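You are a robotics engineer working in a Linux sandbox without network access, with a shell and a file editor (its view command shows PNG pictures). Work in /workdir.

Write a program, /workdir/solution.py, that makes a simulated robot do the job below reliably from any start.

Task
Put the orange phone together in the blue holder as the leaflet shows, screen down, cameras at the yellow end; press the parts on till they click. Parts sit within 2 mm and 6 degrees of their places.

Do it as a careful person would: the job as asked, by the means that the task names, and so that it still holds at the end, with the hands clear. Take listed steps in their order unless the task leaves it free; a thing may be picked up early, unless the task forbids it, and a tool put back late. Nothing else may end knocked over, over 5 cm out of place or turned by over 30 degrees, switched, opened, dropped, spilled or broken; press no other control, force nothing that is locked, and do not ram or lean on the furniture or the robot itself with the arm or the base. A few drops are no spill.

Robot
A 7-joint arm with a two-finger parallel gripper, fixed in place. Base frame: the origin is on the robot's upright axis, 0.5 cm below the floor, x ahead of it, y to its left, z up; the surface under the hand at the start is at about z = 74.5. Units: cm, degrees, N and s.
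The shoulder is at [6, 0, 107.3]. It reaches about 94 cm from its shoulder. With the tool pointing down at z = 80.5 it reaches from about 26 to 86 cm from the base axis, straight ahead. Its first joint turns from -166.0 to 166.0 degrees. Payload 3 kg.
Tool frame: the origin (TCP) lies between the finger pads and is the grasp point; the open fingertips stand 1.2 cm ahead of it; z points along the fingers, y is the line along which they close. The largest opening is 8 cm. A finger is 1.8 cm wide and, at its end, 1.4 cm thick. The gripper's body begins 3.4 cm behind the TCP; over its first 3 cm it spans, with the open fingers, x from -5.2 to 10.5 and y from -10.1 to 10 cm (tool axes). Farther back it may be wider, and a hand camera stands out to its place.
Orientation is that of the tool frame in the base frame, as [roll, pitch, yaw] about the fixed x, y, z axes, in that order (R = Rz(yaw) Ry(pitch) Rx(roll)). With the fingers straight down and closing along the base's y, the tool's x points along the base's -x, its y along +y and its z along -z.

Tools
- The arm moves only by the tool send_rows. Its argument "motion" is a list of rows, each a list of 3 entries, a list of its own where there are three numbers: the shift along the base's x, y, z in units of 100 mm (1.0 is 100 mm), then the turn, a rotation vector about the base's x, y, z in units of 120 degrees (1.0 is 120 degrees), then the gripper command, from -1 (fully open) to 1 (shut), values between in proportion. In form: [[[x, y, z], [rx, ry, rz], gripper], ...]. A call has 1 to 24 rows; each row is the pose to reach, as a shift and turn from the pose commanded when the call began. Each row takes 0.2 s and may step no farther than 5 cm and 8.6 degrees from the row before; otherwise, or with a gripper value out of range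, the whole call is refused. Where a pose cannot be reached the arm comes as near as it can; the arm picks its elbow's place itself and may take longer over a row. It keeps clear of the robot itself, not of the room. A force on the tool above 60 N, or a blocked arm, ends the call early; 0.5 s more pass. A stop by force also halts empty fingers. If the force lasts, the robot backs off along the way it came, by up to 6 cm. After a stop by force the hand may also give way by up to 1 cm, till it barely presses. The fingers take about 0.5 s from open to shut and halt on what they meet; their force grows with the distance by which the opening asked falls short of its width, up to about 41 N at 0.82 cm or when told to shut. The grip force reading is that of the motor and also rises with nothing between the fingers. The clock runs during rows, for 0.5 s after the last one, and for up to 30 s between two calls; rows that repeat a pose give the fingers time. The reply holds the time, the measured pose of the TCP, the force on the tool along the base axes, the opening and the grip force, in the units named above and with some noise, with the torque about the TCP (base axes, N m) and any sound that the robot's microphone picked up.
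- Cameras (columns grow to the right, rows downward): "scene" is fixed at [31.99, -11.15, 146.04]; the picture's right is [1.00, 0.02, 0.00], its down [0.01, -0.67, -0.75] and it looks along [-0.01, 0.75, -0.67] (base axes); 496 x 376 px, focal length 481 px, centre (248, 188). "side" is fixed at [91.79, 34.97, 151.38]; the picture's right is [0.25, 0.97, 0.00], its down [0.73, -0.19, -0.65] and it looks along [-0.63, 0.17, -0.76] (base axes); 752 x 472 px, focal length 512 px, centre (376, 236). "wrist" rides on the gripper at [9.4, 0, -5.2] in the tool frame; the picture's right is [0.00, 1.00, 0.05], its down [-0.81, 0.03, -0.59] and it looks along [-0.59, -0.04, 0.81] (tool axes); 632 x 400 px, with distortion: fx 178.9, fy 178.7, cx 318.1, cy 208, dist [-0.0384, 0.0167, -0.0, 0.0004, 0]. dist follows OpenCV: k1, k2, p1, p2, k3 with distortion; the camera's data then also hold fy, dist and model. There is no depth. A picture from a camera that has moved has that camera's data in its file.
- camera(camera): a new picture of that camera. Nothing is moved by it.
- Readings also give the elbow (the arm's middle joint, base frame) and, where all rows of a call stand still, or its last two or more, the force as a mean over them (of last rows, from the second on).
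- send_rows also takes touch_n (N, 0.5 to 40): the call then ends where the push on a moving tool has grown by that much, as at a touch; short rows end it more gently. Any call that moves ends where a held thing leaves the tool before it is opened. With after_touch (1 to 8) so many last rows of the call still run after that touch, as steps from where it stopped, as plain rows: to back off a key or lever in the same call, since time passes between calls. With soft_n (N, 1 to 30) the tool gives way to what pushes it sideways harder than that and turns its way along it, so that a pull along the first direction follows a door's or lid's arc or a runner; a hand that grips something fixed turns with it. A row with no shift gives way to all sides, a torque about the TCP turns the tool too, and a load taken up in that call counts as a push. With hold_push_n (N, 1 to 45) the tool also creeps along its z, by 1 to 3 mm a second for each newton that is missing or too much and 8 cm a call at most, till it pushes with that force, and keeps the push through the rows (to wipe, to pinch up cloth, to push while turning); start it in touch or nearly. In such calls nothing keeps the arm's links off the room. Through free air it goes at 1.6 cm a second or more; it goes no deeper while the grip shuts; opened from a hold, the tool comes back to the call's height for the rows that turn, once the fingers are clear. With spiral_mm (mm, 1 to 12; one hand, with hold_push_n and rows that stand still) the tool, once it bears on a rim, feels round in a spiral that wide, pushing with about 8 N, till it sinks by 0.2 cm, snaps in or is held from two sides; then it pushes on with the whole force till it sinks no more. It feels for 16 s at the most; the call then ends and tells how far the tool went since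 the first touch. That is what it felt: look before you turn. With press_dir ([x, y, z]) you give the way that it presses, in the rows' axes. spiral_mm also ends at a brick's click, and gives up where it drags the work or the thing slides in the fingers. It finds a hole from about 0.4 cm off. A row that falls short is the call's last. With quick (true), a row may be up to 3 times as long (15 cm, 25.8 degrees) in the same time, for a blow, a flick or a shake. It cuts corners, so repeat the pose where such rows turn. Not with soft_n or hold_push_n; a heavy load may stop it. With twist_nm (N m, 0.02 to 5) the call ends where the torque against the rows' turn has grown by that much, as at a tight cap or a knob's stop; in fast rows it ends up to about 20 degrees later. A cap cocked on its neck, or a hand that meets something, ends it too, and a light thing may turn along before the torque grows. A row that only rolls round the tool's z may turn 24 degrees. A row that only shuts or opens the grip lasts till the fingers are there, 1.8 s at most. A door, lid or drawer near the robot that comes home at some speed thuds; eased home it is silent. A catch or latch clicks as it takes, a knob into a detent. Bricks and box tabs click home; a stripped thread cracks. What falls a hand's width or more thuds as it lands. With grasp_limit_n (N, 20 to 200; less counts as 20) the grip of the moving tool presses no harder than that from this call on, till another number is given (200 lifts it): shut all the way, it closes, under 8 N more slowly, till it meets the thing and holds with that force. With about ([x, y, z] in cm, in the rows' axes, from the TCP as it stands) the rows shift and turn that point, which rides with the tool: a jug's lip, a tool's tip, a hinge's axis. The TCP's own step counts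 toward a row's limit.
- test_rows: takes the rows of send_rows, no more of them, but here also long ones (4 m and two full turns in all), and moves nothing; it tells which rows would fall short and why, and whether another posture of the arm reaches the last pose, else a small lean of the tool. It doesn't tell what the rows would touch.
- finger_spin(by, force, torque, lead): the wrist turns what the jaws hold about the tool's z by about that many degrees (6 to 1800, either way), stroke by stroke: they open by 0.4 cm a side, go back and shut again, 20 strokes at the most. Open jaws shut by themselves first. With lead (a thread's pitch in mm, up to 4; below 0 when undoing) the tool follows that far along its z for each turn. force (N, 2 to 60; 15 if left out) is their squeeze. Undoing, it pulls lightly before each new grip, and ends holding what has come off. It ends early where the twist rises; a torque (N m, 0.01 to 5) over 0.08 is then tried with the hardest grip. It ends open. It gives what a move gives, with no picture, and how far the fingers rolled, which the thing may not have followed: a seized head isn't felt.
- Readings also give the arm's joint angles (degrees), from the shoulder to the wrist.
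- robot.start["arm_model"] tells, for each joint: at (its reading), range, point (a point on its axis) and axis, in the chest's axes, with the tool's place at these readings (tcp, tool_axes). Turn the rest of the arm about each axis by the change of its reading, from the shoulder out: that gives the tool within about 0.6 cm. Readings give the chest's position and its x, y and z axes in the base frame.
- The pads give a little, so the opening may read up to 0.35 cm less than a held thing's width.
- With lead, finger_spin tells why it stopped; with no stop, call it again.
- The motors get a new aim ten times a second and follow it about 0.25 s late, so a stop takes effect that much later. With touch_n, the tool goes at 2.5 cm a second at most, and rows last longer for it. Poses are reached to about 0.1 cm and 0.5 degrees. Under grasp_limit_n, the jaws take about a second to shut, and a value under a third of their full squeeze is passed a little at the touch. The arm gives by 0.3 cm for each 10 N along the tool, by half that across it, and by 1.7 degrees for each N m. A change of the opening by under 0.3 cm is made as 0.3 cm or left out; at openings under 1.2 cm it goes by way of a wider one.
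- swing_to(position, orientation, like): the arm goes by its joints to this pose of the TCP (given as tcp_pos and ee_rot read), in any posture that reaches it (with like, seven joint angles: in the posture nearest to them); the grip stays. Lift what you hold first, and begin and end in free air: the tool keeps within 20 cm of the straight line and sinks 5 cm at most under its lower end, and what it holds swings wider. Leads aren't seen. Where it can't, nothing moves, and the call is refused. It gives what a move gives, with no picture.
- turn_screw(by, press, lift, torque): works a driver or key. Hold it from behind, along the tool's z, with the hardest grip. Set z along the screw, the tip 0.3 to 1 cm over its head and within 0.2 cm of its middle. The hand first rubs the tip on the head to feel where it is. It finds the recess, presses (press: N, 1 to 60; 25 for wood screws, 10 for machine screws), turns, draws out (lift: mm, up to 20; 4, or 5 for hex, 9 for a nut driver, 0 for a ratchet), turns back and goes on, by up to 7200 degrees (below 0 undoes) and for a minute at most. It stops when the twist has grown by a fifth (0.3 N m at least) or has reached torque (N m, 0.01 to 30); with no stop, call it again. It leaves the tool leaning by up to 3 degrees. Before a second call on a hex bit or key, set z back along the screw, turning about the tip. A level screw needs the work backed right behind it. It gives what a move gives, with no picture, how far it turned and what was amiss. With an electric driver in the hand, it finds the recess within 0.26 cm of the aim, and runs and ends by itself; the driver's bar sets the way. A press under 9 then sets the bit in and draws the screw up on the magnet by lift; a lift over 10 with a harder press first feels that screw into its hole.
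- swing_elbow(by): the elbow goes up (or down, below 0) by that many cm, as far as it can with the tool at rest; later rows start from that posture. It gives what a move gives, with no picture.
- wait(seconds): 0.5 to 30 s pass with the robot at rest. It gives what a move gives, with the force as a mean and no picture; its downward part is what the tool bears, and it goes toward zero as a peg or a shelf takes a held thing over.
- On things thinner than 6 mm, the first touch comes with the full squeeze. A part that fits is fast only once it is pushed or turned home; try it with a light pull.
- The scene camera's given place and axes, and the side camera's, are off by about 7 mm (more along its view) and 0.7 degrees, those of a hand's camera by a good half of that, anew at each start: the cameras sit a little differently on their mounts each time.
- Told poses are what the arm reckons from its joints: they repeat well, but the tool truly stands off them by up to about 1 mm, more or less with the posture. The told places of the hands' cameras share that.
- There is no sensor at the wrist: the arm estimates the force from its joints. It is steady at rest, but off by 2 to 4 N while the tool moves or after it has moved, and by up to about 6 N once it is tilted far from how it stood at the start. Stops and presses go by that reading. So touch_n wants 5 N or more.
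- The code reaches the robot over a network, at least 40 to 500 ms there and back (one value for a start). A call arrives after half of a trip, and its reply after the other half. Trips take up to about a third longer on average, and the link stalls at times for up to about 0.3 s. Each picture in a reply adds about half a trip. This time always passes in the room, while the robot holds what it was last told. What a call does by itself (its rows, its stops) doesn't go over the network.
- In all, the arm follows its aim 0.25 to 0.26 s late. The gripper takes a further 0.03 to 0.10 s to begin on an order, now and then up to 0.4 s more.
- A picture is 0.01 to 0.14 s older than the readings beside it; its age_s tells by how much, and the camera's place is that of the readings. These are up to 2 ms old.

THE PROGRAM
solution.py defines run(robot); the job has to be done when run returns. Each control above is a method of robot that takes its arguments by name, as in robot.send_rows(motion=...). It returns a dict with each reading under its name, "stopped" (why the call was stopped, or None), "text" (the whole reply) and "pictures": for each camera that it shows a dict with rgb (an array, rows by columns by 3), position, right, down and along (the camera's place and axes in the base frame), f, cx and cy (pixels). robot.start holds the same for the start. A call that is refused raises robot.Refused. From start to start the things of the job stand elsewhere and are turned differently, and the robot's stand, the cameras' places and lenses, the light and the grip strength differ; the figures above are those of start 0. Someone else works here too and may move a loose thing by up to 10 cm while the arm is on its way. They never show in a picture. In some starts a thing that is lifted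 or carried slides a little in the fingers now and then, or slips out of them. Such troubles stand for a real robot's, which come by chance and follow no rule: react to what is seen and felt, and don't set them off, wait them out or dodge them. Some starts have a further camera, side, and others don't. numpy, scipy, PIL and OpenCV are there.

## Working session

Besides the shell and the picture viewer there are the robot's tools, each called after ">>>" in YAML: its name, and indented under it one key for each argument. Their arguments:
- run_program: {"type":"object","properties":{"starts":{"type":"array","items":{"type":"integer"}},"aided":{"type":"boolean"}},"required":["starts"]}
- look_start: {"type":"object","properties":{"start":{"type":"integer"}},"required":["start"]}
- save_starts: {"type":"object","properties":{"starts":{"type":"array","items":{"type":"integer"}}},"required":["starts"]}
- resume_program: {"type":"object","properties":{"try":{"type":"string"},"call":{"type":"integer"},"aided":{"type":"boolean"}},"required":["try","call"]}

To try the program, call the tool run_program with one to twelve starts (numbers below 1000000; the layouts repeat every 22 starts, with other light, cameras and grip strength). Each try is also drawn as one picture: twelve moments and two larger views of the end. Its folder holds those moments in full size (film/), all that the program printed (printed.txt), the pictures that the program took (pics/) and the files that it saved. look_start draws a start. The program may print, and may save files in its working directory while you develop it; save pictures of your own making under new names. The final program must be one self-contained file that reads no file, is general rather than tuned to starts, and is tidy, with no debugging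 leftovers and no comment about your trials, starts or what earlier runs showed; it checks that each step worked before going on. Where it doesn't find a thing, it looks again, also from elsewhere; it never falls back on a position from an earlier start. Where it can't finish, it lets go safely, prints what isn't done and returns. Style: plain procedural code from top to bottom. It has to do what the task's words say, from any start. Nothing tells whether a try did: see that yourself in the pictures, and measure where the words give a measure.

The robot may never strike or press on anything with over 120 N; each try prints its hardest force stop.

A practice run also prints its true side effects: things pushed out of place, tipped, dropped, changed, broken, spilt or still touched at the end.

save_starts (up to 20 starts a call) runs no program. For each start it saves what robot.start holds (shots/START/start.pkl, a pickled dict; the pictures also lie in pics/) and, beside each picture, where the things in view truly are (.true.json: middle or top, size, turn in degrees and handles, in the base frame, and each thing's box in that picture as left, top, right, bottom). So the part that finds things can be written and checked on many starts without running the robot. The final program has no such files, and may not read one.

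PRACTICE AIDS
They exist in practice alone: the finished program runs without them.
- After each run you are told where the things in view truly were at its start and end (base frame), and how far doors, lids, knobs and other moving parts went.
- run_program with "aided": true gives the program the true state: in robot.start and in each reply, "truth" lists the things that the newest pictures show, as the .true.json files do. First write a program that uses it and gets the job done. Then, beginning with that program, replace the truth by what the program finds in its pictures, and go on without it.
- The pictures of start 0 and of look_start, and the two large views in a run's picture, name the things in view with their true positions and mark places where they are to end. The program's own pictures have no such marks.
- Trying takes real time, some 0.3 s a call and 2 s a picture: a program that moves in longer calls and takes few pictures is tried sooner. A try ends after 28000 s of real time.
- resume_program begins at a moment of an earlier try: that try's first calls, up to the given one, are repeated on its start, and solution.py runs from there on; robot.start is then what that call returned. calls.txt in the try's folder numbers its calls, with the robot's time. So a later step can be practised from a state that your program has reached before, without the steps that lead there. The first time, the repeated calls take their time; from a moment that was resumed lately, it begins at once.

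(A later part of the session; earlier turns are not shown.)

View /workdir/hid_5023.png

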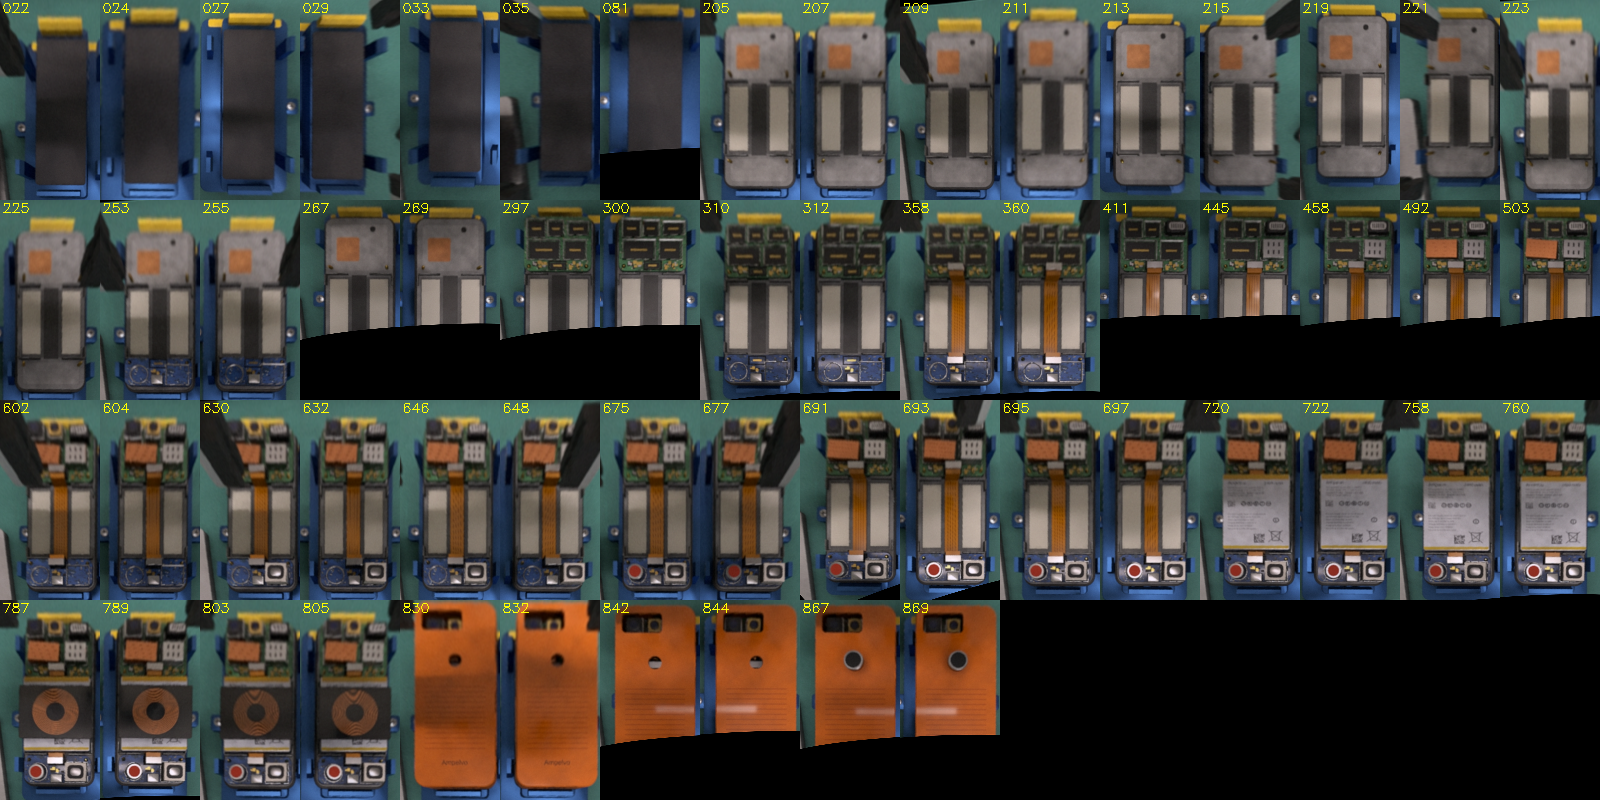

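```bash
cd /workdir && sed -n 330,760p solution.py
```

```text
        cv2.fillConvexPoly(view.clear, cv2.convexHull(pixels), 0)


def rule_out(view, points):
    """Mark the pixels round these points: what is there is known not to be an overturned part."""
    for point in points:
        radius = 0.45 * view.focal[0] / np.linalg.norm(point - view.pose[:3, 3])
        cv2.circle(view.unknown, np.int32(np.round(project(view, point))), round(radius), 0, -1)


def outline(patch, spacing):
    """Points round a patch, and the outward normal at each."""
    points, normals = [], []
    half = np.array([patch.width, patch.length]) / 2 - patch.radius
    for side in range(4):
        out, along = direction(90 * side), direction(90 * side + 90)
        depth, span = half[side % 2], half[1 - side % 2]
        count = int(2 * span / spacing)
        for step in np.arange(count) - (count - 1) / 2:
            points.append(out * (depth + patch.radius) + along * step * spacing)
            normals.append(out)
        count = round(np.pi / 2 * patch.radius / spacing)
        for step in np.arange(count) + 0.5:
            normals.append(direction(90 * (side + step / count)))
            points.append(out * depth + along * span + patch.radius * normals[-1])
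    return np.array(points) + (patch.x, patch.y, patch.z), np.array(normals)


def paint(patches, points):
    """The colour of a drawing at these points; zero where it has none."""
    colours = np.zeros(points.shape[:-1] + (3,), np.float32)
    for patch in patches:
        half = np.array([patch.width, patch.length]) / 2 - patch.radius
        beyond = np.maximum(np.abs(points[..., :2] - (patch.x, patch.y)) - half, 0)
        colours[np.linalg.norm(beyond, axis=-1) <= patch.radius] = patch.colour
    return colours


def shades(rgb):
    """Log brightness and two hue channels, which change little with the light."""
    red, green, blue = np.moveaxis(np.log(np.maximum(rgb, 0) + 20), -1, 0)
    return np.stack([(red + green + blue) / 3, 1.4 * (red - green),
                     0.6 * (red + green) - 1.2 * blue], -1)


def edge_field(image):
    """For each pixel the direction of the edge there, as a doubled angle; short where faint."""
    dx, dy = (cv2.Sobel(image, cv2.CV_32F, *order) / 8 for order in ((1, 0), (0, 1)))
    xx, yy, xy = (dx * dx).sum(-1), (dy * dy).sum(-1), (dx * dy).sum(-1)
    return np.stack([xx - yy, 2 * xy]) / (xx + yy + 0.003)


def square_grid(radius, cell):
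    steps = np.arange(-round(radius / cell), round(radius / cell) + 1) * cell
    x, y = np.meshgrid(steps, steps)
    return np.stack([x, y, 0 * x], -1)


@lru_cache(None)
def drawing_of(name, way):
    """The drawing of a thing that lies this way up. All faces but the top are plain."""
    if way == UPRIGHT:
        return DRAWINGS[name]
    (body, *rest), (turned, _), tops = DRAWINGS[name], lying(name, way), []
    blocks = [patch for patch in rest if patch.wall
              and (patch.z < body.z or not paint([body], np.array([patch.x, patch.y])).any())]
    for patch in (body, *blocks, *(patch for patch in rest if patch in SHELL_HOLES)):
        x, y, z = apply(turned, (patch.x, patch.y, patch.z - patch.wall / 2))
        size = np.abs(turned[:3, :3]).round() @ (patch.width, patch.length, max(patch.wall, 0.06))
        tops.append(Patch(x, y, *size[:2], patch.radius * (way == UPSIDE_DOWN), z + size[2] / 2,
                          patch.colour))
    return tuple(tops)


def shows_pattern(name, way):
    """Whether the pattern of a part's top is to be seen from above when it lies this way up."""
    return way == UPRIGHT or (way == UPSIDE_DOWN and len(drawing_of(name, way)) > 1)


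def face_of(drawing):
    """The middle of the face on which most of a drawing's pattern lies."""
    return np.array([0, 0, next(patch.z for patch in drawing if patch.sharp)])


def radius_of(name):
    return np.hypot(DRAWINGS[name][0].width, DRAWINGS[name][0].length) / 2


def size_of(name):
    """The size of the box round a part."""
    return np.max([(2 * abs(patch.x) + patch.width, 2 * abs(patch.y) + patch.length, patch.z)
                   for patch in DRAWINGS[name]], 0)


def lying(name, turn, scale=1.0):
    """For a part that is turned over like this: its pose on the ground, and its size as it lies."""
    size = scale * size_of(name)
    turned = np.abs(apply(make_pose(turn=turn), size))
    return make_pose((0, 0, turned[2] / 2), turn) @ make_pose((0, 0, -size[2] / 2)), turned


def ways_to_lie(name):
    """The ways up in which a part can rest and that can be told apart."""
    return [way for way in WAYS_UP[:4] if lying(name, way)[1][2] < 4
            and (way != UPSIDE_DOWN or len(DRAWINGS[name]) > 1)]


def period_of(name, way):
    """The turn after which a thing that lies this way up looks the same again."""
    if way not in FLAT_WAYS:
        return 180
    return PARTS[name].period if name in PARTS else 360


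def way_up(pose):
    """Which of the ways to lie a part is nearest to."""
    return max(WAYS_UP, key=lambda turn: make_pose(turn=turn)[2, :3] @ pose[2, :3])


@lru_cache(None)
def templates(name, way):
    """The cell size at which a thing is searched for, and its looks at every turn."""
    radius = radius_of(name)
    cell = 0.07 if radius < 1.5 else 0.12 if radius < 4 else 0.22
    grid = square_grid(1.3 * radius + 2 * cell, cell)
    size = len(grid)
    fine = square_grid((3 * size - 1) / 2 * cell / 3, cell / 3)
    period = period_of(name, way)
    looks = []
    for yaw in np.arange(0, period, 10 if radius < 2.5 else 5):
        colours = paint(drawing_of(name, way), apply(level_pose((0, 0, 0), -yaw), fine))
        inside = np.float32(colours.any(-1))
        colours[inside == 0] = GREY
        inside, colours = (cv2.resize(cv2.GaussianBlur(image, (0, 0), 1.5), (size, size),
                                      interpolation=cv2.INTER_AREA) for image in (inside, colours))
        body, reach = np.float32(inside > 0.7), np.float32(inside > 0.01)
        tones = shades(colours)
        edges = edge_field(tones) * reach
        tones[..., 0] -= tones[body > 0, 0].mean()
        tones = np.moveaxis(tones, -1, 0) * body
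        layers = [*edges / np.linalg.norm(edges), *tones / np.linalg.norm(tones), reach, body]
        looks.append((wrap(yaw, period), np.float16(layers)))
    return cell, looks


def search(view, name, scale, plane, radius, way=UPRIGHT, turn=90):
    """The best match (score up to 1, pose) for a thing that lies in the x-y plane of a pose.

    It is within radius of that pose and, lengthwise, turned from it by no more than turn.
    """
    drawing, (cell, looks) = drawing_of(name, way), templates(name, way)
    margin = looks[0][1].shape[-1] // 2
    grid = square_grid(radius / scale + margin * cell, cell) * scale
    pixels = project(view, apply(plane, grid + scale * face_of(drawing)))
    fine = sample(view.image, cv2.resize(pixels, None, fx=2, fy=2))
    tones = shades(cv2.resize(fine, pixels.shape[:2], interpolation=cv2.INTER_AREA))
    seen = cv2.erode(np.float32(sample(view.clear, pixels) > 0.99), None)
    allowed = sample(view.unknown, pixels[margin:-margin, margin:-margin]) if way != UPRIGHT else 1
    tone_weight = 0.5 if way == UPRIGHT or np.ptp(drawing[0].colour) else 0
    edges = edge_field(tones) * seen
    tones = np.moveaxis(tones - np.float32([tones[..., 0].mean(), 0, 0]), -1, 0)
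    size = [fft.next_fast_len(len(grid), True)] * 2
    spectra = fft.rfft2(np.concatenate(
        [edges, tones, [(edges ** 2).sum(0), (tones ** 2).sum(0), seen]]), size)
    count = len(grid) - 2 * margin
    best = (0, plane)
    for yaw, look in looks:
        if abs(wrap(yaw, 180)) > turn:
            continue
        kernel = np.conj(fft.rfft2(np.float32(look), size))
        both = spectra[:7] * kernel
        sums = [both[:2].sum(0), both[2:5].sum(0), both[5], both[6],
                spectra[2] * kernel[6], spectra[7] * kernel[6]]
        edge, tone, edge_power, tone_power, brightness, visible = (
            fft.irfft2(np.array(sums), size)[:, :count, :count])
        area = np.count_nonzero(look[6])
        edge /= np.sqrt(np.maximum(edge_power, 0) + 0.01 * area)
        tone /= np.sqrt(np.maximum(tone_power - brightness ** 2 / area, 0) + 0.002 * area)
        scores = (edge + tone_weight * (tone - edge)) * (visible > 0.85 * area) * allowed
        row, column = np.unravel_index(scores.argmax(), scores.shape)
        if scores[row, column] > best[0]:
            best = scores[row, column], plane @ level_pose(grid[row + margin, column + margin], yaw)
    return best


@lru_cache(None)
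def edge_model(patches):
    """Points on a drawing's sharp edges: place, normal, wall height and colour step inward."""
    found = []
    for index, patch in enumerate(patches):
        if not patch.sharp:
            continue
        points, normals = outline(patch, np.clip((patch.width + patch.length) / 30, 0.08, 0.2))
        inner, outer = points - 0.02 * normals, points + 0.02 * normals
        beside = paint(patches, outer)
        steps = unit(shades(np.float32(patch.colour)) - shades(beside))
        steps[~beside.any(-1)] = 0
        keep = ~paint(patches[index + 1:], inner).any(-1) & (beside != patch.colour).any(-1)
        found.append([a[keep] for a in (points, normals, np.full(len(keep), patch.wall), steps)])
    return [np.concatenate(column) for column in zip(*found)]


def find_edges(view, drawing, scale, pose, reach):
    """Where a thing's edges lie in a view, within reach pixels of where the pose puts them."""
    points, normals, walls, steps = edge_model(drawing)
    outward = normals @ pose[:3, :3].T
    facing = ((view.pose[:3, 3] - apply(pose, points * scale)) * outward).sum(1) > 0
    points = points - np.outer(walls * facing, (0, 0, 1))
    places = apply(pose, points * scale)
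    pixels = project(view, places)
    along = unit(project(view, places + 0.01 * np.cross(pose[:3, 2], outward)) - pixels)
    across = along[:, ::-1] * (-1, 1)
    offsets = np.arange(-reach - 0.75, reach + 0.8, 0.25)
    lines = pixels[:, None] + offsets[:, None] * across[:, None]
    profile = sum(sample(view.image, lines + k * along[:, None], cv2.INTER_CUBIC)
                  for k in (-1, 0, 1)) / 3
    strength = np.linalg.norm(profile[:, :-4] - profile[:, 4:], axis=-1)
    tones = shades(profile)
    agreement = (unit(tones[:, :-4] - tones[:, 4:]) * steps[:, None]).sum(-1)
    agreement[~steps.any(-1)] = 1
    before, here, after = strength[:, :-2], strength[:, 1:-1], strength[:, 2:]
    merit = here * (here > before) * (here >= after) * (agreement[:, 1:-1] > 0.2)
    peak = np.arange(len(points)), (merit * agreement[:, 1:-1]).argmax(1)
    bend = np.minimum(before[peak] - 2 * here[peak] + after[peak], -1e-6)
    shift = offsets[peak[1] + 3] + 0.125 * (before[peak] - after[peak]) / bend
    visible = sample(view.clear, lines).min(1) > 0.99
    good = visible & (merit[peak] > 3)
    return SimpleNamespace(
        view=view, points=points[good], across=across[good], visible=visible.sum(),
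        pixels=(pixels + shift[:, None] * across)[good],
        weight=np.minimum(merit[peak][good] / 15, 1))


def edge_errors(edges, scale, pose, camera=None):
    expected = project(edges.view, apply(pose, edges.points * scale), camera)
    return ((expected - edges.pixels) * edges.across).sum(1)


def agreeing_share(found, scale, pose):
    agree = sum((np.abs(edge_errors(edges, scale, pose)) < 0.7).sum() for edges in found)
    return agree / max(sum(edges.visible for edges in found), 20)


def soften(errors, limit):
    """Errors whose squares grow only slowly beyond the limit, so that strays count little."""
    return np.sign(errors) * limit * np.sqrt(np.log1p((errors / limit) ** 2))


def fit(views, drawing, scale, guess, freedom, reaches=(4, 2.5, 1.5, 1.5)):
    """Fit a drawing to the views. Gives the share of its edges that agree, and its pose.

    freedom tells how far the pose may be from the guess: x, y, z and the turns about them.
    """
    def pose_at(change):
        return guess @ make_pose(*np.split(change * freedom, 2))

    def errors(change):
        pose = pose_at(change)
        return np.concatenate([soften(edge_errors(edges, scale, pose), reach / 4) * edges.weight
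                               for edges in found] + [change])

    change = np.zeros(6)
    for reach in reaches:
        found = [find_edges(view, drawing, scale, pose_at(change), reach) for view in views]
        change = least_squares(errors, change, max_nfev=15).x
    return agreeing_share(found, scale, pose_at(change)), pose_at(change)


def fit_camera(views, name, scale, guess):
    """Fit the camera's correction and the kit's scale to views of a level thing of known height.

    Gives the share of edges that agree, the scale, the thing's pose and the correction.
    """
    def solution(change):
        shift, turn, (x, y, yaw), (growth,) = np.split(change, (3, 6, 9))
        return (scale + 0.05 * growth, guess @ level_pose((x, y, 0), 5 * yaw),
                make_pose(shift, 0.4 * turn))

    def errors(change):
        size, pose, correction = solution(change)
        return np.concatenate([
            soften(edge_errors(edges, size, pose, edges.view.told @ correction), reach / 4)
            * edges.weight for edges in found] + [change])

    drawing, found = DRAWINGS[name], []
    for view in views:
        matches = [search(view, name, scale, raised(guess, height), 3, turn=15)
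                   for height in np.arange(-2.5, 2.6, 0.5)]
        share, pose = max((fit([view], drawing, scale, pose, (0.5, 0.5, 0.5, 0.3, 0.3, 4))
                           for _, pose in matches), key=first)
        if share > 0.55:
            found.append(find_edges(view, drawing, scale, pose, 2))
    change = np.zeros(10)
    for reach in (40, 4, 2.5, 1.5, 1.5):
        change = least_squares(errors, change, max_nfev=20).x
        size, pose, correction = solution(change)
        for view in views:
            view.pose = view.told @ correction
        found = [find_edges(view, drawing, size, pose, min(reach, 4)) for view in views]
    return agreeing_share(found, size, pose), size, pose, correction


def meeting_depth(base, ray, other):
    """How far along a ray it passes nearest to another one that starts base away from it."""
    across = np.cross(ray, other)
    return (np.cross(base, other) * across).sum(-1) / ((across ** 2).sum(-1) + 1e-9)


def stereo_points(view, other):
    """The base-frame places of the spots that can be recognised in both views."""
    spots, marks = zip(*(cv2.SIFT_create(contrastThreshold=0.02).detectAndCompute(
        np.uint8(v.image.mean(-1).clip(0, 255)), np.uint8(v.clear)) for v in (view, other)))
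    if min(map(len, spots)) < 2:
        return np.zeros((0, 3))
    pairs = np.array([(a.queryIdx, a.trainIdx) for a, b in cv2.BFMatcher().knnMatch(*marks, k=2)
                      if a.distance < 0.7 * b.distance], int).reshape(-1, 2)
    if not len(pairs):
        return np.zeros((0, 3))
    a, b = (rays(v, cv2.KeyPoint_convert(found))[index]
            for v, found, index in zip((view, other), spots, pairs.T))
    base = other.pose[:3, 3] - view.pose[:3, 3]
    depth = meeting_depth(base, a, b)
    meet = (np.abs(unit(np.cross(a, b)) @ base) < 0.25) & (depth > 12) & (depth < 70)
    return (view.pose[:3, 3] + depth[:, None] * a)[meet]


@lru_cache(None)
def face_model(name):
    """A grid of points on a part's top, which of them belong to it, and its shades there."""
    grid = square_grid(1.3 * radius_of(name), radius_of(name) / 40)
    grid[..., 2] = paint([patch._replace(colour=patch.z) for patch in DRAWINGS[name]], grid)[..., 0]
    colours = paint(DRAWINGS[name], grid)
    return grid, cv2.erode(np.float32(colours.any(-1)), None), shades(colours)


def likeness(view, name, scale, pose):
    """How well the pattern on a part's top agrees with a view, from -1 to 1."""
    grid, inside, drawn = face_model(name)
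    pixels = project(view, apply(pose, grid * scale))
    weight = inside * sample(view.clear, pixels)

    def blurred(tones, blur):
        return (cv2.GaussianBlur(tones * weight[..., None], (0, 0), blur)
                / (cv2.GaussianBlur(weight, (0, 0), blur)[..., None] + 1e-6))

    def details(tones):
        return unit(((blurred(tones, 1) - blurred(tones, 6)) * weight[..., None]).ravel())

    return details(drawn) @ details(shades(sample(view.image, pixels)))


def faintest_side(views, patch, scale, pose):
    """The contrast across the one of a patch's four sides that shows least."""
    points, normals = outline(patch, 0.05)
    sides = np.array([normals @ direction(yaw) > 0.7 for yaw in range(0, 360, 90)])
    places = apply(pose, scale * np.array([points - 0.1 * normals, points + 0.1 * normals]))
    steps = [np.subtract(*shades(sample(view.image, project(view, places)))) for view in views]
    return (np.linalg.norm(sides @ steps, axis=-1).max(0) / sides.sum(1)).min()


def search_both(views, name, way, scale, plane, radius, turn=90):
    """Search two views. Gives the mean score, and each match moved to where the two rays meet."""
    face, eyes = scale * face_of(drawing_of(name, way)), [view.pose[:3, 3] for view in views]
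    scores, poses = zip(*(search(view, name, scale, plane, radius, way, turn) for view in views))
    ray, other = (unit(apply(pose, face) - eye) for pose, eye in zip(poses, eyes))
    meeting = eyes[0] + meeting_depth(eyes[1] - eyes[0], ray, other) * ray
    if (abs(unit(np.cross(ray, other)) @ (eyes[1] - eyes[0])) < 0.3 + 0.1 * radius_of(name)
            and abs(meeting[2] - apply(plane, face)[2]) < 3):
        poses = [make_pose(meeting - apply(pose, face)) @ pose for pose in poses]
    return np.mean(scores), poses[::1 if scores[0] > scores[1] else -1]


def faces(plane, views):
    """Whether all views see the upper side of a plane."""
    return all(unit(relative(plane, view.pose)[:3, 3])[2] > 0.2 for view in views)


def find_tilt(views, name, way, scale, pose):
    """Tilt a match this way and that for as long as it gets better; at first, look widely."""
    middle = level_pose(pose[:3, 3])
    for steps in ((36, 85), (25,), (16,), (12,), (8,), (4,)):
        scope = (2 + radius_of(name), 90) if steps[0] > 20 else (0.4 + radius_of(name) / 10, 10)
        tilted = [middle @ make_pose(turn=step * direction(yaw))
                  for step in steps for yaw in range(0, 360, 60 if step < 60 else 30)]
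        tilted += [pose] if tilt_of(relative(middle, pose)) > 5 else []
        _, (pose, _) = max((search_both(views, name, way, scale, plane, *scope)
                            for plane in (middle, *tilted)
                            if plane is middle or faces(plane, views)), key=first)
        middle = pose
    return pose


def locate(views, name, way, scale, place, tilted):
    """The best match in two views for a part that lies this way up, level or tilted, near a place.

    Gives its merit, which also counts the pattern on the top, a confidence up to 1, and the pose
    of the plane on which it rests.
    """
    if tilted:
        guesses = [find_tilt(views, name, way, scale, place)] * 2
    else:
        _, guesses = search_both(views, name, way, scale, level_pose(place[:3, 3]), 2.5)
    matches = [search(view, name, scale, guess, 0.8, way) for view, guess in zip(views, guesses)]
    changes = [np.eye(4)]
    if way not in FLAT_WAYS or PARTS[name].period == 360:
        changes += [level_pose((0, 0, 0), 180)]
    if DRAWINGS[name][0].length > 4 * DRAWINGS[name][0].width:
        changes += [level_pose((0, along, 0)) for along in (-0.4, 0.4)]
    drawing, tilt, results = drawing_of(name, way), 10 if tilted else 1, []
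    for (score, guess), change in product(matches, changes):
        share, pose = fit(views, drawing, scale, guess @ change, (0.3, 0.3, 0.3, tilt, tilt, 6))
        part = pose @ lying(name, way, scale)[0]
        pattern = sum(likeness(view, name, scale, part) - 0.2 for view in views
                      if shows_pattern(name, way) or relative(part, view.pose)[2, 3] > 1) / 2
        if len(DRAWINGS[name]) == 1:
            pattern = 0.15 * (way == UPRIGHT)
        results.append(((score + share) / 2 + pattern, (score + share) / 2, pose))
    return max(results, key=first)


# ---------------------------------------------------------------------------
# Moving the hand
# ---------------------------------------------------------------------------

def tool_pose(reading):
    pose = make_pose(reading["tcp_pos"])
    pose[:3, :3] = Rotation.from_euler("xyz", reading["ee_rot"], degrees=True).as_matrix()
    return pose


def hand_pose(position, heading, lean=(0, 0, 0)):
```

```bash
cd /workdir && cat src/7_work.py
```

```text
# ---------------------------------------------------------------------------
# Looking for a part and for its seat
# ---------------------------------------------------------------------------

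Match = namedtuple("Match", "merit confidence pose")


def seat_of(job, name):
    return job.phone @ make_pose(job.scale * np.array(PARTS[name].seat))


def miss_of(job, name, pose):
    """How far a part is from its seat: the shift in the phone's axes, and the turn."""
    miss = relative(seat_of(job, name), pose)
    return miss[:3, 3], wrap(yaw_of(miss), PARTS[name].period)


def phone_drawing(names):
    """The drawing of these parts put together."""
    return tuple(patch._replace(x=patch.x + x, y=patch.y + y, z=patch.z + z)
                 for name in names for x, y, z in [PARTS[name].seat] for patch in DRAWINGS[name])


def measure_phone(job, name):
    """Measure the phone anew around a part's seat, as it has play in the holder; give the views."""
    views = look_closely(job, seat_of(job, name)[:3, 3], yaw_of(job.phone) + 90,
                         max(radius_of(name), 2))
    share, pose = fit(views, phone_drawing(job.mounted), job.scale, job.phone,
                      (0.1, 0.1, 0.001, 0.001, 0.001, 0.3), (3, 2, 1.5))
    if share > 0.3:
        job.phone = pose
    return views


def ground_under(job, name, pose):
    """The pose of the plane on which a part rests, whichever way up it lies."""
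    return pose @ np.linalg.inv(lying(name, way_up(pose), job.scale)[0])


def explanations(job, views, name, ways, place, tilted):
    """For each way up the best match for a part near a place.

    A part is less likely to lie tilted the steeper it is, overturned the wider it is, and at a
    place the more often the fingers have failed there. If it is overturned, it also has to rest
    on something and stand out from that, and to show all its sides.
    """
    found = []
    for way in ways:
        merit, confidence, ground = locate(views, name, way, job.scale, place, tilted)
        on_ground, size = lying(name, way, job.scale)
        failures = [way_up(failed) for failed in job.failed_places
                    if distance(ground @ on_ground, failed) < 1]
        confidence = (3 * confidence + merit) / 4 - plain_doubt(job, name, way, ground)
        doubt = 0.002 * tilt_of(ground) + 0.03 * len(failures)
        merit -= 0.04 * failures.count(way)
        if way != UPRIGHT:
            floating = clearance(job, name, ground[None, :3, 3])
            contrast = faintest_side(views, drawing_of(name, way)[0], job.scale, ground)
            doubt += (0.3 * (floating + size[2] < 0.15) + 0.15 * max(0, floating - 1)
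                      + max(0, 0.12 - contrast))
            merit -= 0 if shows_pattern(name, way) else 0.1 + 0.02 * np.median(size)
        if tilt_of(ground) < 3:
            ground = level_pose(ground[:3, 3], yaw_of(ground))
        gap = ground[2, 3] - np.abs(ground[2, :2]) @ size[:2] / 2 - job.table
        if gap < 0.27:
            ground = raised(ground, -gap)
        found.append(Match(merit - doubt, confidence - doubt, ground @ on_ground))
    return found


def inspect(job, name, guess, margin):
    """Look closely for a part at a place. Gives the confidence that it is there, and its pose.

    A part that matches lying level counts as tilted only if that matches better; the smaller the
    part, the more so.
    """
    plan, place = plan_to_seat(job, name, guess), ground_under(job, name, guess)
    heading = heading_and_lean(plan.pick)[0] if plan else bearing(job, place[:3, 3])
    views = look_closely(job, place[:3, 3], heading, radius_of(name) + margin)
    if not views:
        return 0, guess
    for view in views:
        rule_out(view, known_tops(job, name))
    ways, size = ways_to_lie(name), np.median(size_of(name))
    level = max(explanations(job, views, name, ways, place, False), key=first)
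    if level.confidence > SURE + 0.25 and size < 2:
        return level.confidence, level.pose
    ways = [way for way in ways if way in FLAT_WAYS]
    tilted = max(explanations(job, views, name, ways, place, True), key=first)
    if way_up(tilted.pose) == way_up(level.pose) and distance(tilted.pose, level.pose) < 0.5:
        level = level._replace(confidence=max(level.confidence, tilted.confidence))
    best = tilted if tilted.merit > level.merit + 0.24 / size * (level.confidence > SURE) else level
    return best.confidence, best.pose


def confirm(job, name, guess):
    """Follow up a guess until the part is seen from right in front; give confidence and pose."""
    best = 0, guess
    for margin, needed in ((0, LIKELY), (0, LIKELY), (2, SURE), (0, SURE)):
        confidence, pose = inspect(job, name, guess, margin)
        trust = confidence if distance(pose, guess) < 1.2 else min(confidence - 0.15, SURE)
        best = max(best, (trust, pose), key=first)
        if trust > SURE or confidence < needed:
            break
        guess = pose
    return best


def credit(sighting):
    """How far to trust a sighting: a small or plain drawing also fits bits of other parts."""
    confidence, name, _ = sighting
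    plain = sum(patch.sharp for patch in DRAWINGS[name]) == 1
    return confidence + 0.03 * radius_of(name) - 2 * PLAIN_DOUBT * plain


def survey(job):
    """Look the table over and note on which post each part lies; from nearer if one is missed."""
    job.places = {name: job.places[name] for name in job.mounted}
    for spacing in job.spacings:
        wanted, found = [(name, UPRIGHT) for name in PARTS if name not in job.places], []
        for spot in table_spots(job, POSTS_ABOVE_TABLE, spacing) if wanted else []:
            for view in look_over(job, spot, spacing):
                note_bare_spots(job, view, spot, spacing)
                found += sightings(job, view, spot, spacing, wanted)
        for confidence, name, guess in sorted(found, key=credit, reverse=True):
            taken = any(covers(job, *place, guess[:3, 3]) for place in job.places.items())
            if name not in job.places and not taken and confidence > 0.38:
                confidence, pose = confirm(job, name, guess)
                if confidence > SURE and way_up(pose) == UPRIGHT:
                    job.places[name] = job.posts[name] = pose


def search_table(job, name, last, spacing):
    """Look for a part at its last place, then ever farther from it, on the phone and the table.

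    Gives the first sure match, or else the best one: a confidence and a pose.
    """
    def promise(match):
        confidence, pose = match
        return confidence - distance(pose, last) / 100

    spots = table_spots(job, POSTS_ABOVE_TABLE / 2, spacing)
    near, top = np.append(last[:2, 3], spots[0, 2]), PARTS[name].seat[2] + 0.3
    guesses = [(1, last)] + [(0.5, job.phone @ make_pose((0, y, top))) for y in (-4.5, 0, 4.5)]
    wanted, tried, matches = [(name, way) for way in ways_to_lie(name)], [], []
    for spot in [near, *sorted(spots, key=lambda spot: np.linalg.norm(spot - near)), near]:
        if guesses:
            tried.append(max(guesses, key=promise)[1])
            matches.append(confirm(job, name, tried[-1]))
            if first(matches[-1]) > SURE:
                return matches[-1]
        for view in look_over(job, spot, spacing):
            rule_out(view, known_tops(job, name) + [pose[:3, 3] for pose in tried])
            seen = sightings(job, view, spot, spacing, wanted)
            guesses += [(confidence, pose) for confidence, _, pose in seen if confidence > 0.42]
        guesses = [guess for guess in guesses if all(distance(guess[1], t) > 1 for t in tried)]
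    return max(matches, key=promise)


def find(job, name):
    """The pose of a part, wherever it has got to.

    If it has left its place untouched, others may have too, so all are looked for anew.
    """
    if name in job.places and job.places[name] is job.posts.get(name):
        confidence, pose = confirm(job, name, job.places[name])
        if confidence > SURE and way_up(pose) == UPRIGHT and distance(pose, job.places[name]) < 2:
            return pose
        survey(job)
    last = job.places.get(name, job.posts.get(name, job.holder))
    for spacing in job.spacings:
        confidence, pose = search_table(job, name, last, spacing)
        if confidence > LIKELY:
            return pose
    raise Trouble(NOT_FOUND)


# ---------------------------------------------------------------------------
# Planning how to take a part
# ---------------------------------------------------------------------------
# pick and put are poses of the hand, held is the part's pose in the hand. It takes up a width
# between the fingers, or as little as least if it was gripped askew and turns as they close.

Plan = namedtuple("Plan", "pick put held width least")


def grip_pose(y, z, lean, roll=0):
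    """The hand closing along x, with the fingertips about y and their lowest edge at z."""
    pose = hand_pose((0, 0, 0), 90, (lean, roll, 0))
    rise = FINGER_HALF_WIDTH * abs(np.sin(np.radians(lean)))
    pose[:3, 3] = (0, y + np.clip(lean / 30, -0.5, 0.5), z + rise) - TIP * pose[:3, 2]
    return pose


def fingertip_pose(job, point, yaw):
    """The hand with its fingertips on a point; if it has to lean, then with their lower edge."""
    for lean in (0, *range(4, 31, 2)):
        pose = hand_pose((0, 0, 0), yaw + 90, lean * direction(yaw))
        pose[:3, 3] = point - pose[:3, :3] @ (FINGER_HALF_WIDTH * (lean > 0), 0, TIP)
        if can_reach(job, raised(pose, -1)):
            return pose
    raise Trouble("the fingertips do not reach there")


def fixtures(job):
    """The holder, the phone in it and the posts on their plates: a pose and a drawing for each."""
    posts = [(pose, [Patch(0, 0, 0.65 * edge.width, 0.75 * edge.length, 0, -0.05, GREY),
                     Patch(0, 0, edge.width + 3, edge.length + 3, 0, -1.1, GREY)])
             for name, pose in job.posts.items() for edge in DRAWINGS[name][:1]]
    return [(job.holder, DRAWINGS["holder"] + HOLDER_LUGS),
            (job.phone, phone_drawing(job.mounted)), *posts]


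def other_parts(job, name):
    """The loose parts but for this one: a pose and a drawing for each."""
    return [(pose, DRAWINGS[other]) for other, pose in job.places.items()
            if other not in (name, *job.mounted)]


def height_above(job, things, points, margin=0):
    """How high points are above these things, or else above the table."""
    heights = points[..., 2] - job.table
    for pose, patches in things:
        reach = max([np.hypot(abs(patch.x) + patch.width / 2, abs(patch.y) + patch.length / 2)
                     for patch in patches], default=0) + 2 * margin
        near = np.hypot(*(points[..., axis] - pose[axis, 3] for axis in (0, 1))) < job.scale * reach
        x, y, z = apply(np.linalg.inv(pose), points[near]).T / job.scale
        lowest = heights[near]
        for patch in patches:
            over = ((np.abs(x - patch.x) < patch.width / 2 + margin)
                    & (np.abs(y - patch.y) < patch.length / 2 + margin))
            lowest = np.where(over, np.minimum(lowest, job.scale * (z - patch.z)), lowest)
        heights[near] = lowest
    return heights


def clearance(job, name, points, margin=0):
    """How far a set of points stays above all that is known to be on the table, but one part."""
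    return height_above(job, fixtures(job) + other_parts(job, name), points, margin).min(-1)


def underside(pose, width):
    """Points under the hand and its fingertips, as they close on something this wide."""
    tips = [(x, side * (width / 2 + y), TIP) for side in (-1, 1)
            for x in (-0.85, -0.3, 0.3, 0.85) for y in (0.1, 0.7, 1.3, 1.9)]
    return apply(pose, np.concatenate([tips, HAND_BODY]))


def plan_to_seat(job, name, pose):
    """A grip that takes a part straight to its seat, as upright as can be; None if none does."""
    if way_up(pose) != UPRIGHT:
        return None
    part, seat = PARTS[name], seat_of(job, name)
    width, y, z = job.scale * np.array([DRAWINGS[name][0].width, *part.grip])
    grips, room = [grip_pose(y, z, lean) for lean in range(0, 31, 2)], min(z, 0) - 0.1
    for grip in [grip for grip in grips if can_reach(job, seat @ grip)][:3]:
        picks = [pose @ level_pose((0, 0, 0), turn) @ grip
                 for turn in range(0, 360, max(part.period, 15))]
        for pick in sorted(picks, key=lambda pick: abs(wrist_turn(job, pick))):
            if can_reach(job, pick) and clearance(job, name, underside(pick, width)) > room:
                return Plan(pick, seat @ grip, np.linalg.inv(grip), width, width)
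    return None


def clutter(views, points):
    """How full of edges and of different colours the views are at a grid of points."""
    tones = [shades(sample(view.image, project(view, points))) for view in views]
    return sum(np.linalg.norm(edge_field(image), axis=0).mean() + np.linalg.norm(image.std((0, 1)))
               for image in tones)


def free_spot(job, radius):
    """The emptiest place on the table in front of the holder."""
    middle = apply(job.holder, (0, -13 - radius, -job.scale * PAD_ABOVE_TABLE))
    views = look_at(job, middle, yaw_of(job.holder) + 90, 14, 26)
    shifts = [job.holder[:3, :3] @ (x, y, 0) for x, y in product(range(-9, 10, 3), (0, -3, -6))]
    area = middle + square_grid(radius + 2, 0.2)
    costs = [clutter(views, area + by) + np.linalg.norm(by) / 1000
             + max(0, overreach(job, hand_pose(middle + by + (0, 0, TIP), 0)) + 1) / 10
             for by in shifts]
    return middle + shifts[np.argmin(costs)]


def grip_places(job, name, way, hemmed_in):
    """Where the fingers can close on a part that lies this way up.

    Each is a turn, a distance from its middle, a height, and its width before and in the grip.
    """
    part, (_, size) = PARTS[name], lying(name, way, job.scale)
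    y, z = job.scale * np.array(part.grip)
    if abs(y) > 2:
        return [(turn, along, z if way == UPRIGHT else 0.06, size[0], size[0])
                for turn in (0, 180) for along in (-y, y)]
    circular, askew = period_of(name, way) == 1, hemmed_in and max(size) < 4
    places = []
    for turn in range(0, 360, 15 if circular or askew else 90):
        width, length, _ = np.abs(level_pose((0, 0, 0), 0 if circular else turn)[:3, :3]) @ size
        off_centre = 0.4 if askew else np.clip(length / 2 - 1.2, 0, 0.3 * length)
        if width < FULL_OPENING - 1:
            places += [(turn, along, min(z, 0.06), width, min(size[:2]) if askew else width)
                       for along in {-off_centre, 0, off_centre}]
    return places


def best_leaning(job, name, pose, spot, turn, along, low, width, least):
    """The plan for one place of the fingers in which the hand leans best, after its cost."""
    way, ground = way_up(pose), ground_under(job, name, pose)
    side, (_, size) = level_pose((0, 0, 0), turn), lying(name, way, job.scale)
    yaws = [bearing(job, spot) - turn] if way != UPRIGHT else [
        yaw_of(job.holder) + yaw for yaw in (0, 45, -45, 90, -90, 135, 180)]
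< truncated lines 313-481 >
...  barred = np.maximum(1.5 - leaflet_gap(job, poses), overreach(job, poses)).clip(0)
        risks.append(1 + cv2.dilate(danger, shadow) + 300 * barred.reshape(danger.shape))
    ends = plan.pick, plan.put
    totals = [summed_risk(risk, np.linalg.norm(points - end[:3, 3], axis=1).argmin())
              for risk, end in zip((risks[0], risks[-1]), ends)]
    turning_spot = (sum(totals) + sum(risks)).argmin()
    out, back = ([end, *swung_to(job, end, points[way_back(total, turning_spot)[::3][::-1]])]
                 for total, end in zip(totals, ends))
    poses = out + path(job, out[-1], back[-1], 3) + back[-2::-1]
    levels = []
    for pose in poses:
        lowest = np.concatenate([underside(pose, plan.width), apply(pose, held)])
        levels.append(pose[2, 3] + max(0.8 - clearance(job, name, lowest, 0.7),
                                       job.table + 2.9 - lowest[:, 2].min()))
    levels = ndimage.grey_dilation(levels, structure=(-6, -4, -2, 0, 0, 0, 0, 0, -2, -4, -6))
    return [raised(pose, level - pose[2, 3]) for pose, level in zip(poses, levels)]


# ---------------------------------------------------------------------------
# Handling a part
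# ---------------------------------------------------------------------------

def close_on(job, plan):
    """Shut the fingers on a part; bit by bit, as one of them may come up against a fixed thing."""
    for opening in np.arange(job.opening - 0.5, max(plan.least - 0.8, 0), -0.5):
        set_opening(job, opening)
        if np.hypot(*job.reading["contact_force"][:2]) > CAUGHT:
            raise Trouble(HEMMED_IN)
    job.holding = plan
    set_opening(job, max(plan.least - 1.2, 0))


def take(job, plan):
    """Grip a part. Gives the plan, corrected by where the fingers have really got it.

    They go deeper where heights are less sure: after a miss, or before the frame is measured.
    """
    aim = raised(plan.pick, -0.3 * max(len(job.failed_grips), not job.mounted))
    job.failed_grips.append(plan.pick)
    travel(job, plan.pick, plan.width + 1.0)
    move(job, raised(plan.pick, 1.0), step=0.5, touch_n=10)
    for gap in (1.0, 0.35):
        job.opening, reached = plan.width + gap, aim
        if feel_down(job, aim) and feel_down(job, aim):
            reached = raised(aim, max(job.pose[2, 3] - aim[2, 3], 0))
            shift(job, (0, 0, 0.15), (0, 0, 0.3))
        if reached[2, 3] < plan.pick[2, 3] + 0.2:
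            break
        move(job, raised(reached, 0.8))
    else:
        raise Trouble(HEMMED_IN)
    settle(job, reached, (0.1, 0.1, 0.04))
    close_on(job, plan)
    job.failed_grips = []
    error = make_pose(relative(plan.pick, job.pose)[:3, 3] * (1, 0, 1))
    return plan._replace(put=plan.put @ error, held=relative(error, plan.held))


def wiggle(job, radius):
    """Bear down lightly and circle, so that what is under the fingers finds its way in."""
    down = np.array([0, 0, -0.25])
    shift(job, *(down + radius * direction(angle) for angle in range(0, 541, 30)), down, down / 2)


def put_in(job, name, plan):
    """Lower a part into its seat, as far as the fingers can go."""
    lift = job.scale * PARTS[name].lift
    move(job, raised(plan.put, 0.7), step=1.0, rest=1)
    settle(job, raised(plan.put, 0.7), (0.03, 0.03, 0.1))
    if not feel_down(job, raised(plan.put, lift or 0.27)):
        settle(job, raised(plan.put, lift or 0.27))
        if not lift:
            feel_down(job, make_pose(0.2 * downward(job)) @ plan.put)
    for radius in (0.15, 0.25, 0.4):
        if job.pose[2, 3] > plan.put[2, 3] + max(lift + 0.15, 0.22) and not job.clicks:
            wiggle(job, radius)


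def put_down(job, plan):
    """Lower a part onto the table."""
    move(job, raised(plan.put, 1.0), step=0.5, touch_n=10)
    feel_down(job, raised(plan.put, -0.6))


def roll_over(job, name, plan):
    """Lay the hand back until the part in it will tip onto its next face, and lower it."""
    heading, _ = heading_and_lean(plan.put)
    corners = apply(plan.held, footprint(job, name))
    upside_down = way_up(plan.put @ plan.held) == UPSIDE_DOWN
    poses = []
    for angle in range(4, 113 if upside_down else 53, 6):
        pose = make_pose(turn=angle * direction(heading + 90)) @ plan.put
        pose[:3, 3] = plan.put[:3, 3]
        hand, part = (clearance(job, name, points, 0.7)
                      for points in (underside(pose, plan.width), apply(pose, corners)))
        if angle < 90 or part < hand + 1:
            poses.append(raised(pose, -min(hand, part)))
    follow(job, [raised(pose, 2) for pose in poses])
    feel_down(job, poses[-1])


def let_go(job):
    """Ease the grip, open the fingers bit by bit until they pinch nothing, and draw the hand up."""
    job.holding, width = None, job.reading["opening"]
    for slack in (-0.3, 0.1):
        set_opening(job, max(width + slack, job.opening))
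    for _ in range(3):
        set_opening(job, 1.15 * width + 0.38)
        width = job.reading["opening"]
        if job.reading["grasp_force"] < 6:
            break
    if tilt_of(job.pose) > 45:
        job.opening = FULL_OPENING
        move(job, job.pose @ make_pose((1, 0, -7)), step=0.7)
    draw_up(job, 1)


def shove(job, name, pose):
    """Slide a part that the fingers can't get round to where they have room."""
    job.failed_grips = []
    job.failed_places.append(pose)
    start, way, on_top = plan_shove(job, name, pose)
    job.shoves.append((pose, way))
    travel(job, start, 0)
    move(job, raised(start, 1), step=0.5, touch_n=10)
    feel_down(job, raised(start, -0.8))
    short = job.pose[2, 3] - start[2, 3]
    if short < 0.3:
        if on_top:
            shift(job, 0.05 * downward(job))
        else:
            shift(job, (0, 0, 0.2), (0, 0, 0.4))
            settle(job, raised(start, max(short + 0.15, -0.2)), 0.08)
        move(job, make_pose(way) @ job.pose, step=0.3, touch_n=10)
        job.places[name] = make_pose(way) @ pose
    draw_up(job)


def carry(job, name, pose, aside=False):
    """Bring a part to its seat (True), or else to a place from where it can go there (False)."""
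    direct = None if aside or job.failed_grips else plan_to_seat(job, name, pose)
    plan = direct or (len(job.failed_grips) < 3 and plan_to_table(job, name, pose))
    job.clicks = 0
    if not plan:
        shove(job, name, pose)
        return False
    try:
        plan = take(job, plan)
        route = safest_route(job, name, plan)
        if not (move(job, route[0], step=0.5, touch_n=CAUGHT) and follow(job, route + route[-1:])):
            raise Trouble("the hand was stopped on its way")
        if direct:
            put_in(job, name, plan)
        elif way_up(pose) != UPRIGHT and plan.put[2, 0] < -0.33:
            roll_over(job, name, plan)
        else:
            put_down(job, plan)
    except Trouble:
        if job.failed_grips:
            job.failed_places.append(pose)
        if job.holding:
            feel_down(job, raised(job.pose, -10))
        raise
    finally:
        pose = job.pose @ plan.held
        job.places[name] = raised(pose, -max(0, clearance(job, name, pose[None, :3, 3]) - 0.2))
        let_go(job)
    return direct is not None


def set_aside(job, name):
    """Take a part out of its seat and lay it on the table."""
    for _ in range(4):
        job.places[name] = pose = find(job, name)
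        if not covers(job, "holder", job.holder, pose[:3, 3]):
            return
        try:
            carry(job, name, pose, aside=True)
        except Trouble as trouble:
            print(f"{name}: {trouble}")
    raise Trouble(f"the {name} could not be taken out again")


def touch(job, place, press):
    """Set the fingertips on a part that lies at a place. Gives how much higher than that it is."""
    *spot, opening = job.scale * np.array(press)
    pose = fingertip_pose(job, apply(place, spot), yaw_of(job.phone))
    travel(job, pose, opening)
    move(job, raised(pose, 0.8), step=0.5, touch_n=10)
    for _ in range(2):
        if job.pose[2, 3] > pose[2, 3] + 0.15:
            feel_down(job, raised(pose, -0.5))
    return job.pose[2, 3] - pose[2, 3]


def push(job, force):
    """Press down harder and harder, to just past a click or to this force, and ease off.

    Gives how far the fingertips sank.
    """
    clicks, height, total = job.clicks, job.pose[2, 3], np.zeros(3)
    for _ in range(14):
        felt, clicked = np.array(job.reading["contact_force"]), job.clicks > clicks
        step = np.clip((force - felt[2]) / 30, 0.2, 0.5) * downward(job) + 0.008 * felt * (1, 1, 0)
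        shift(job, step / 2, step)
        total += step
        if clicked or job.reading["contact_force"][2] > force or job.reading["stopped"]:
            break
    sunk = height - job.pose[2, 3]
    if not job.reading["stopped"]:
        shift(job, *np.outer((-0.3, -0.6, -1, -1), total))
    return sunk


def sideways_misses(job, name, pose):
    """How far to a side of its place a part lies, at each spot at which it is pressed."""
    spots = job.scale * np.array(PARTS[name].presses)[:, :3]
    return np.abs(apply(relative(seat_of(job, name), pose), spots) - spots)[:, 0]


def nudge(job, name, pose):
    """Slide and turn a part that lies just off its seat into it, under the fingertips.

    On a part with a catch they barely bear, so that it doesn't click on the way.
    """
    part, seat, ((x, y, z), turn) = PARTS[name], seat_of(job, name), miss_of(job, name, pose)
    index, depth = (-1, 0.05) if part.catch else (sideways_misses(job, name, pose).argmax(), 0.2)
    *spot, opening = job.scale * np.array(part.presses[index])
    end = fingertip_pose(job, apply(seat, spot), yaw_of(job.phone))
    turn -= np.clip(turn, -1.2 / radius_of(name), 1.2 / radius_of(name))
    start = seat @ level_pose((x, y, max(z - 0.2, 0)), turn) @ relative(seat, end)
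    travel(job, start, opening)
    move(job, raised(start, 0.5), step=0.5, touch_n=10)
    settle(job, raised(start, 0.5))
    follow(job, [make_pose(depth * downward(job)) @ pose
                 for pose in [start] * 2 + path(job, start, end, 0.05) + [end]])
    if job.pose[2, 3] > end[2, 3] + 0.18 and not job.clicks:
        wiggle(job, 0.2)
    draw_up(job)


def lies_within(job, name, pose, shift_limit, turn_limit):
    miss, turn = miss_of(job, name, pose)
    return way_up(pose) == UPRIGHT and np.hypot(*miss[:2]) < shift_limit and abs(turn) < turn_limit


def straighten(job, name):
    """See that a part lies true before it is pressed: its catch would also hold it askew."""
    for _ in range(2):
        views = [] if job.clicks or not PARTS[name].catch else measure_phone(job, name)
        if not views:
            return
        _, confidence, pose = locate(views, name, UPRIGHT, job.scale, seat_of(job, name), False)
        if confidence < SURE or lies_within(job, name, pose, *TRUE_ENOUGH):
            return
        if not lies_within(job, name, pose, *NEAR_ENOUGH_TO_NUDGE):
            raise Trouble("it lies beside its seat")
        nudge(job, name, pose)


def is_seen_in_seat(job, name):
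    pose = find(job, name)
    return lies_within(job, name, pose, 0.25, 3) and max(sideways_misses(job, name, pose)) < 0.125


def press_home(job, name):
    """Press a part that lies in its seat, and make sure that it is home."""
    part = PARTS[name]
    for press in part.presses:
        height = touch(job, seat_of(job, name), press)
        seated = -0.25 < height < 0.3
        if seated:
            height -= push(job, FIRM_PUSH if part.catch else LIGHT_PUSH)
        draw_up(job)
        if not seated or (height > 0.12 and not part.catch):
            raise Trouble("it does not lie in its seat")
    if part.catch and not job.clicks:
        raise Trouble("it did not click")
    if not part.catch and not is_seen_in_seat(job, name):
        raise Trouble("it lies beside its seat")


def open_catches(job):
    return sum(PARTS[name].catch for name in job.mounted) - job.catches


def close_catches(job):
    """Where a catch has popped open, press the parts again, the latest first, until all hold.

    Gives the part that clicks each time and yet doesn't hold, if there is one.
    """
    for name in [name for name in job.mounted[::-1] if PARTS[name].catch]:
        clicks = []
        while open_catches(job) > 0 and all(clicks):
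            if len(clicks) == 3:
                return name
            touch(job, seat_of(job, name), PARTS[name].presses[-1])
            push(job, FIRM_PUSH)
            draw_up(job)
            clicks.append(job.clicks)
            job.clicks = 0
    return None


def mount(job, name):
    """Get a part into its seat and press it home."""
    nudged, job.failed_places, job.shoves = False, [], []
    for _ in range(30):
        try:
            if job.mounted:
                measure_phone(job, name)
            job.places[name] = pose = find(job, name)
            nudged = (lies_within(job, name, pose, *NEAR_ENOUGH_TO_NUDGE)
                      and (job.clicks or not nudged))
            if nudged:
                nudge(job, name, pose)
            elif not carry(job, name, pose):
                continue
            straighten(job, name)
            press_home(job, name)
            job.mounted.append(name)
            job.clicks = 0
            return
        except Trouble as trouble:
            print(f"{name}: {trouble}")
            if str(trouble) == NOT_FOUND:
                break
    raise Trouble(f"the {name} could not be put in")


def mount_battery(job):
    """Put the battery in over the loose strip. If the strip holds it up, it comes out again."""
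    for attempt in range(4):
        if attempt:
            job.mounted.remove("battery")
            set_aside(job, "battery")
        if attempt or not is_seen_in_seat(job, "flex strip"):
            job.mounted.remove("flex strip")
            mount(job, "flex strip")
        mount(job, "battery")
        if close_catches(job) != "battery":
            return
    raise Trouble("the battery does not stay in")


def assemble(job):
    """Put the parts in, in the order of the leaflet."""
    for name in PARTS:
        if name == "battery":
            mount_battery(job)
        else:
            mount(job, name)
            close_catches(job)
        if name == "screen frame":
            job.phone = calibrate(job, name, job.phone)
    if open_catches(job) > 0:
        raise Trouble("a catch has popped open and did not take again")


def run(robot):
    job = begin(robot)
    try:
        find_holder(job)
        find_leaflet(job)
        feel_holder(job)
        job.phone = job.holder = calibrate(job, "holder", job.holder)
        survey(job)
        assemble(job)
    except (Trouble, robot.Refused) as trouble:
        missing = [name for name in PARTS if name not in job.mounted]
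        print(f"Not done: {trouble}. Parts not in the phone: {', '.join(missing) or 'none'}.")
    move(job, raised(job.pose, 10), step=0.5, touch_n=CAUGHT)
```

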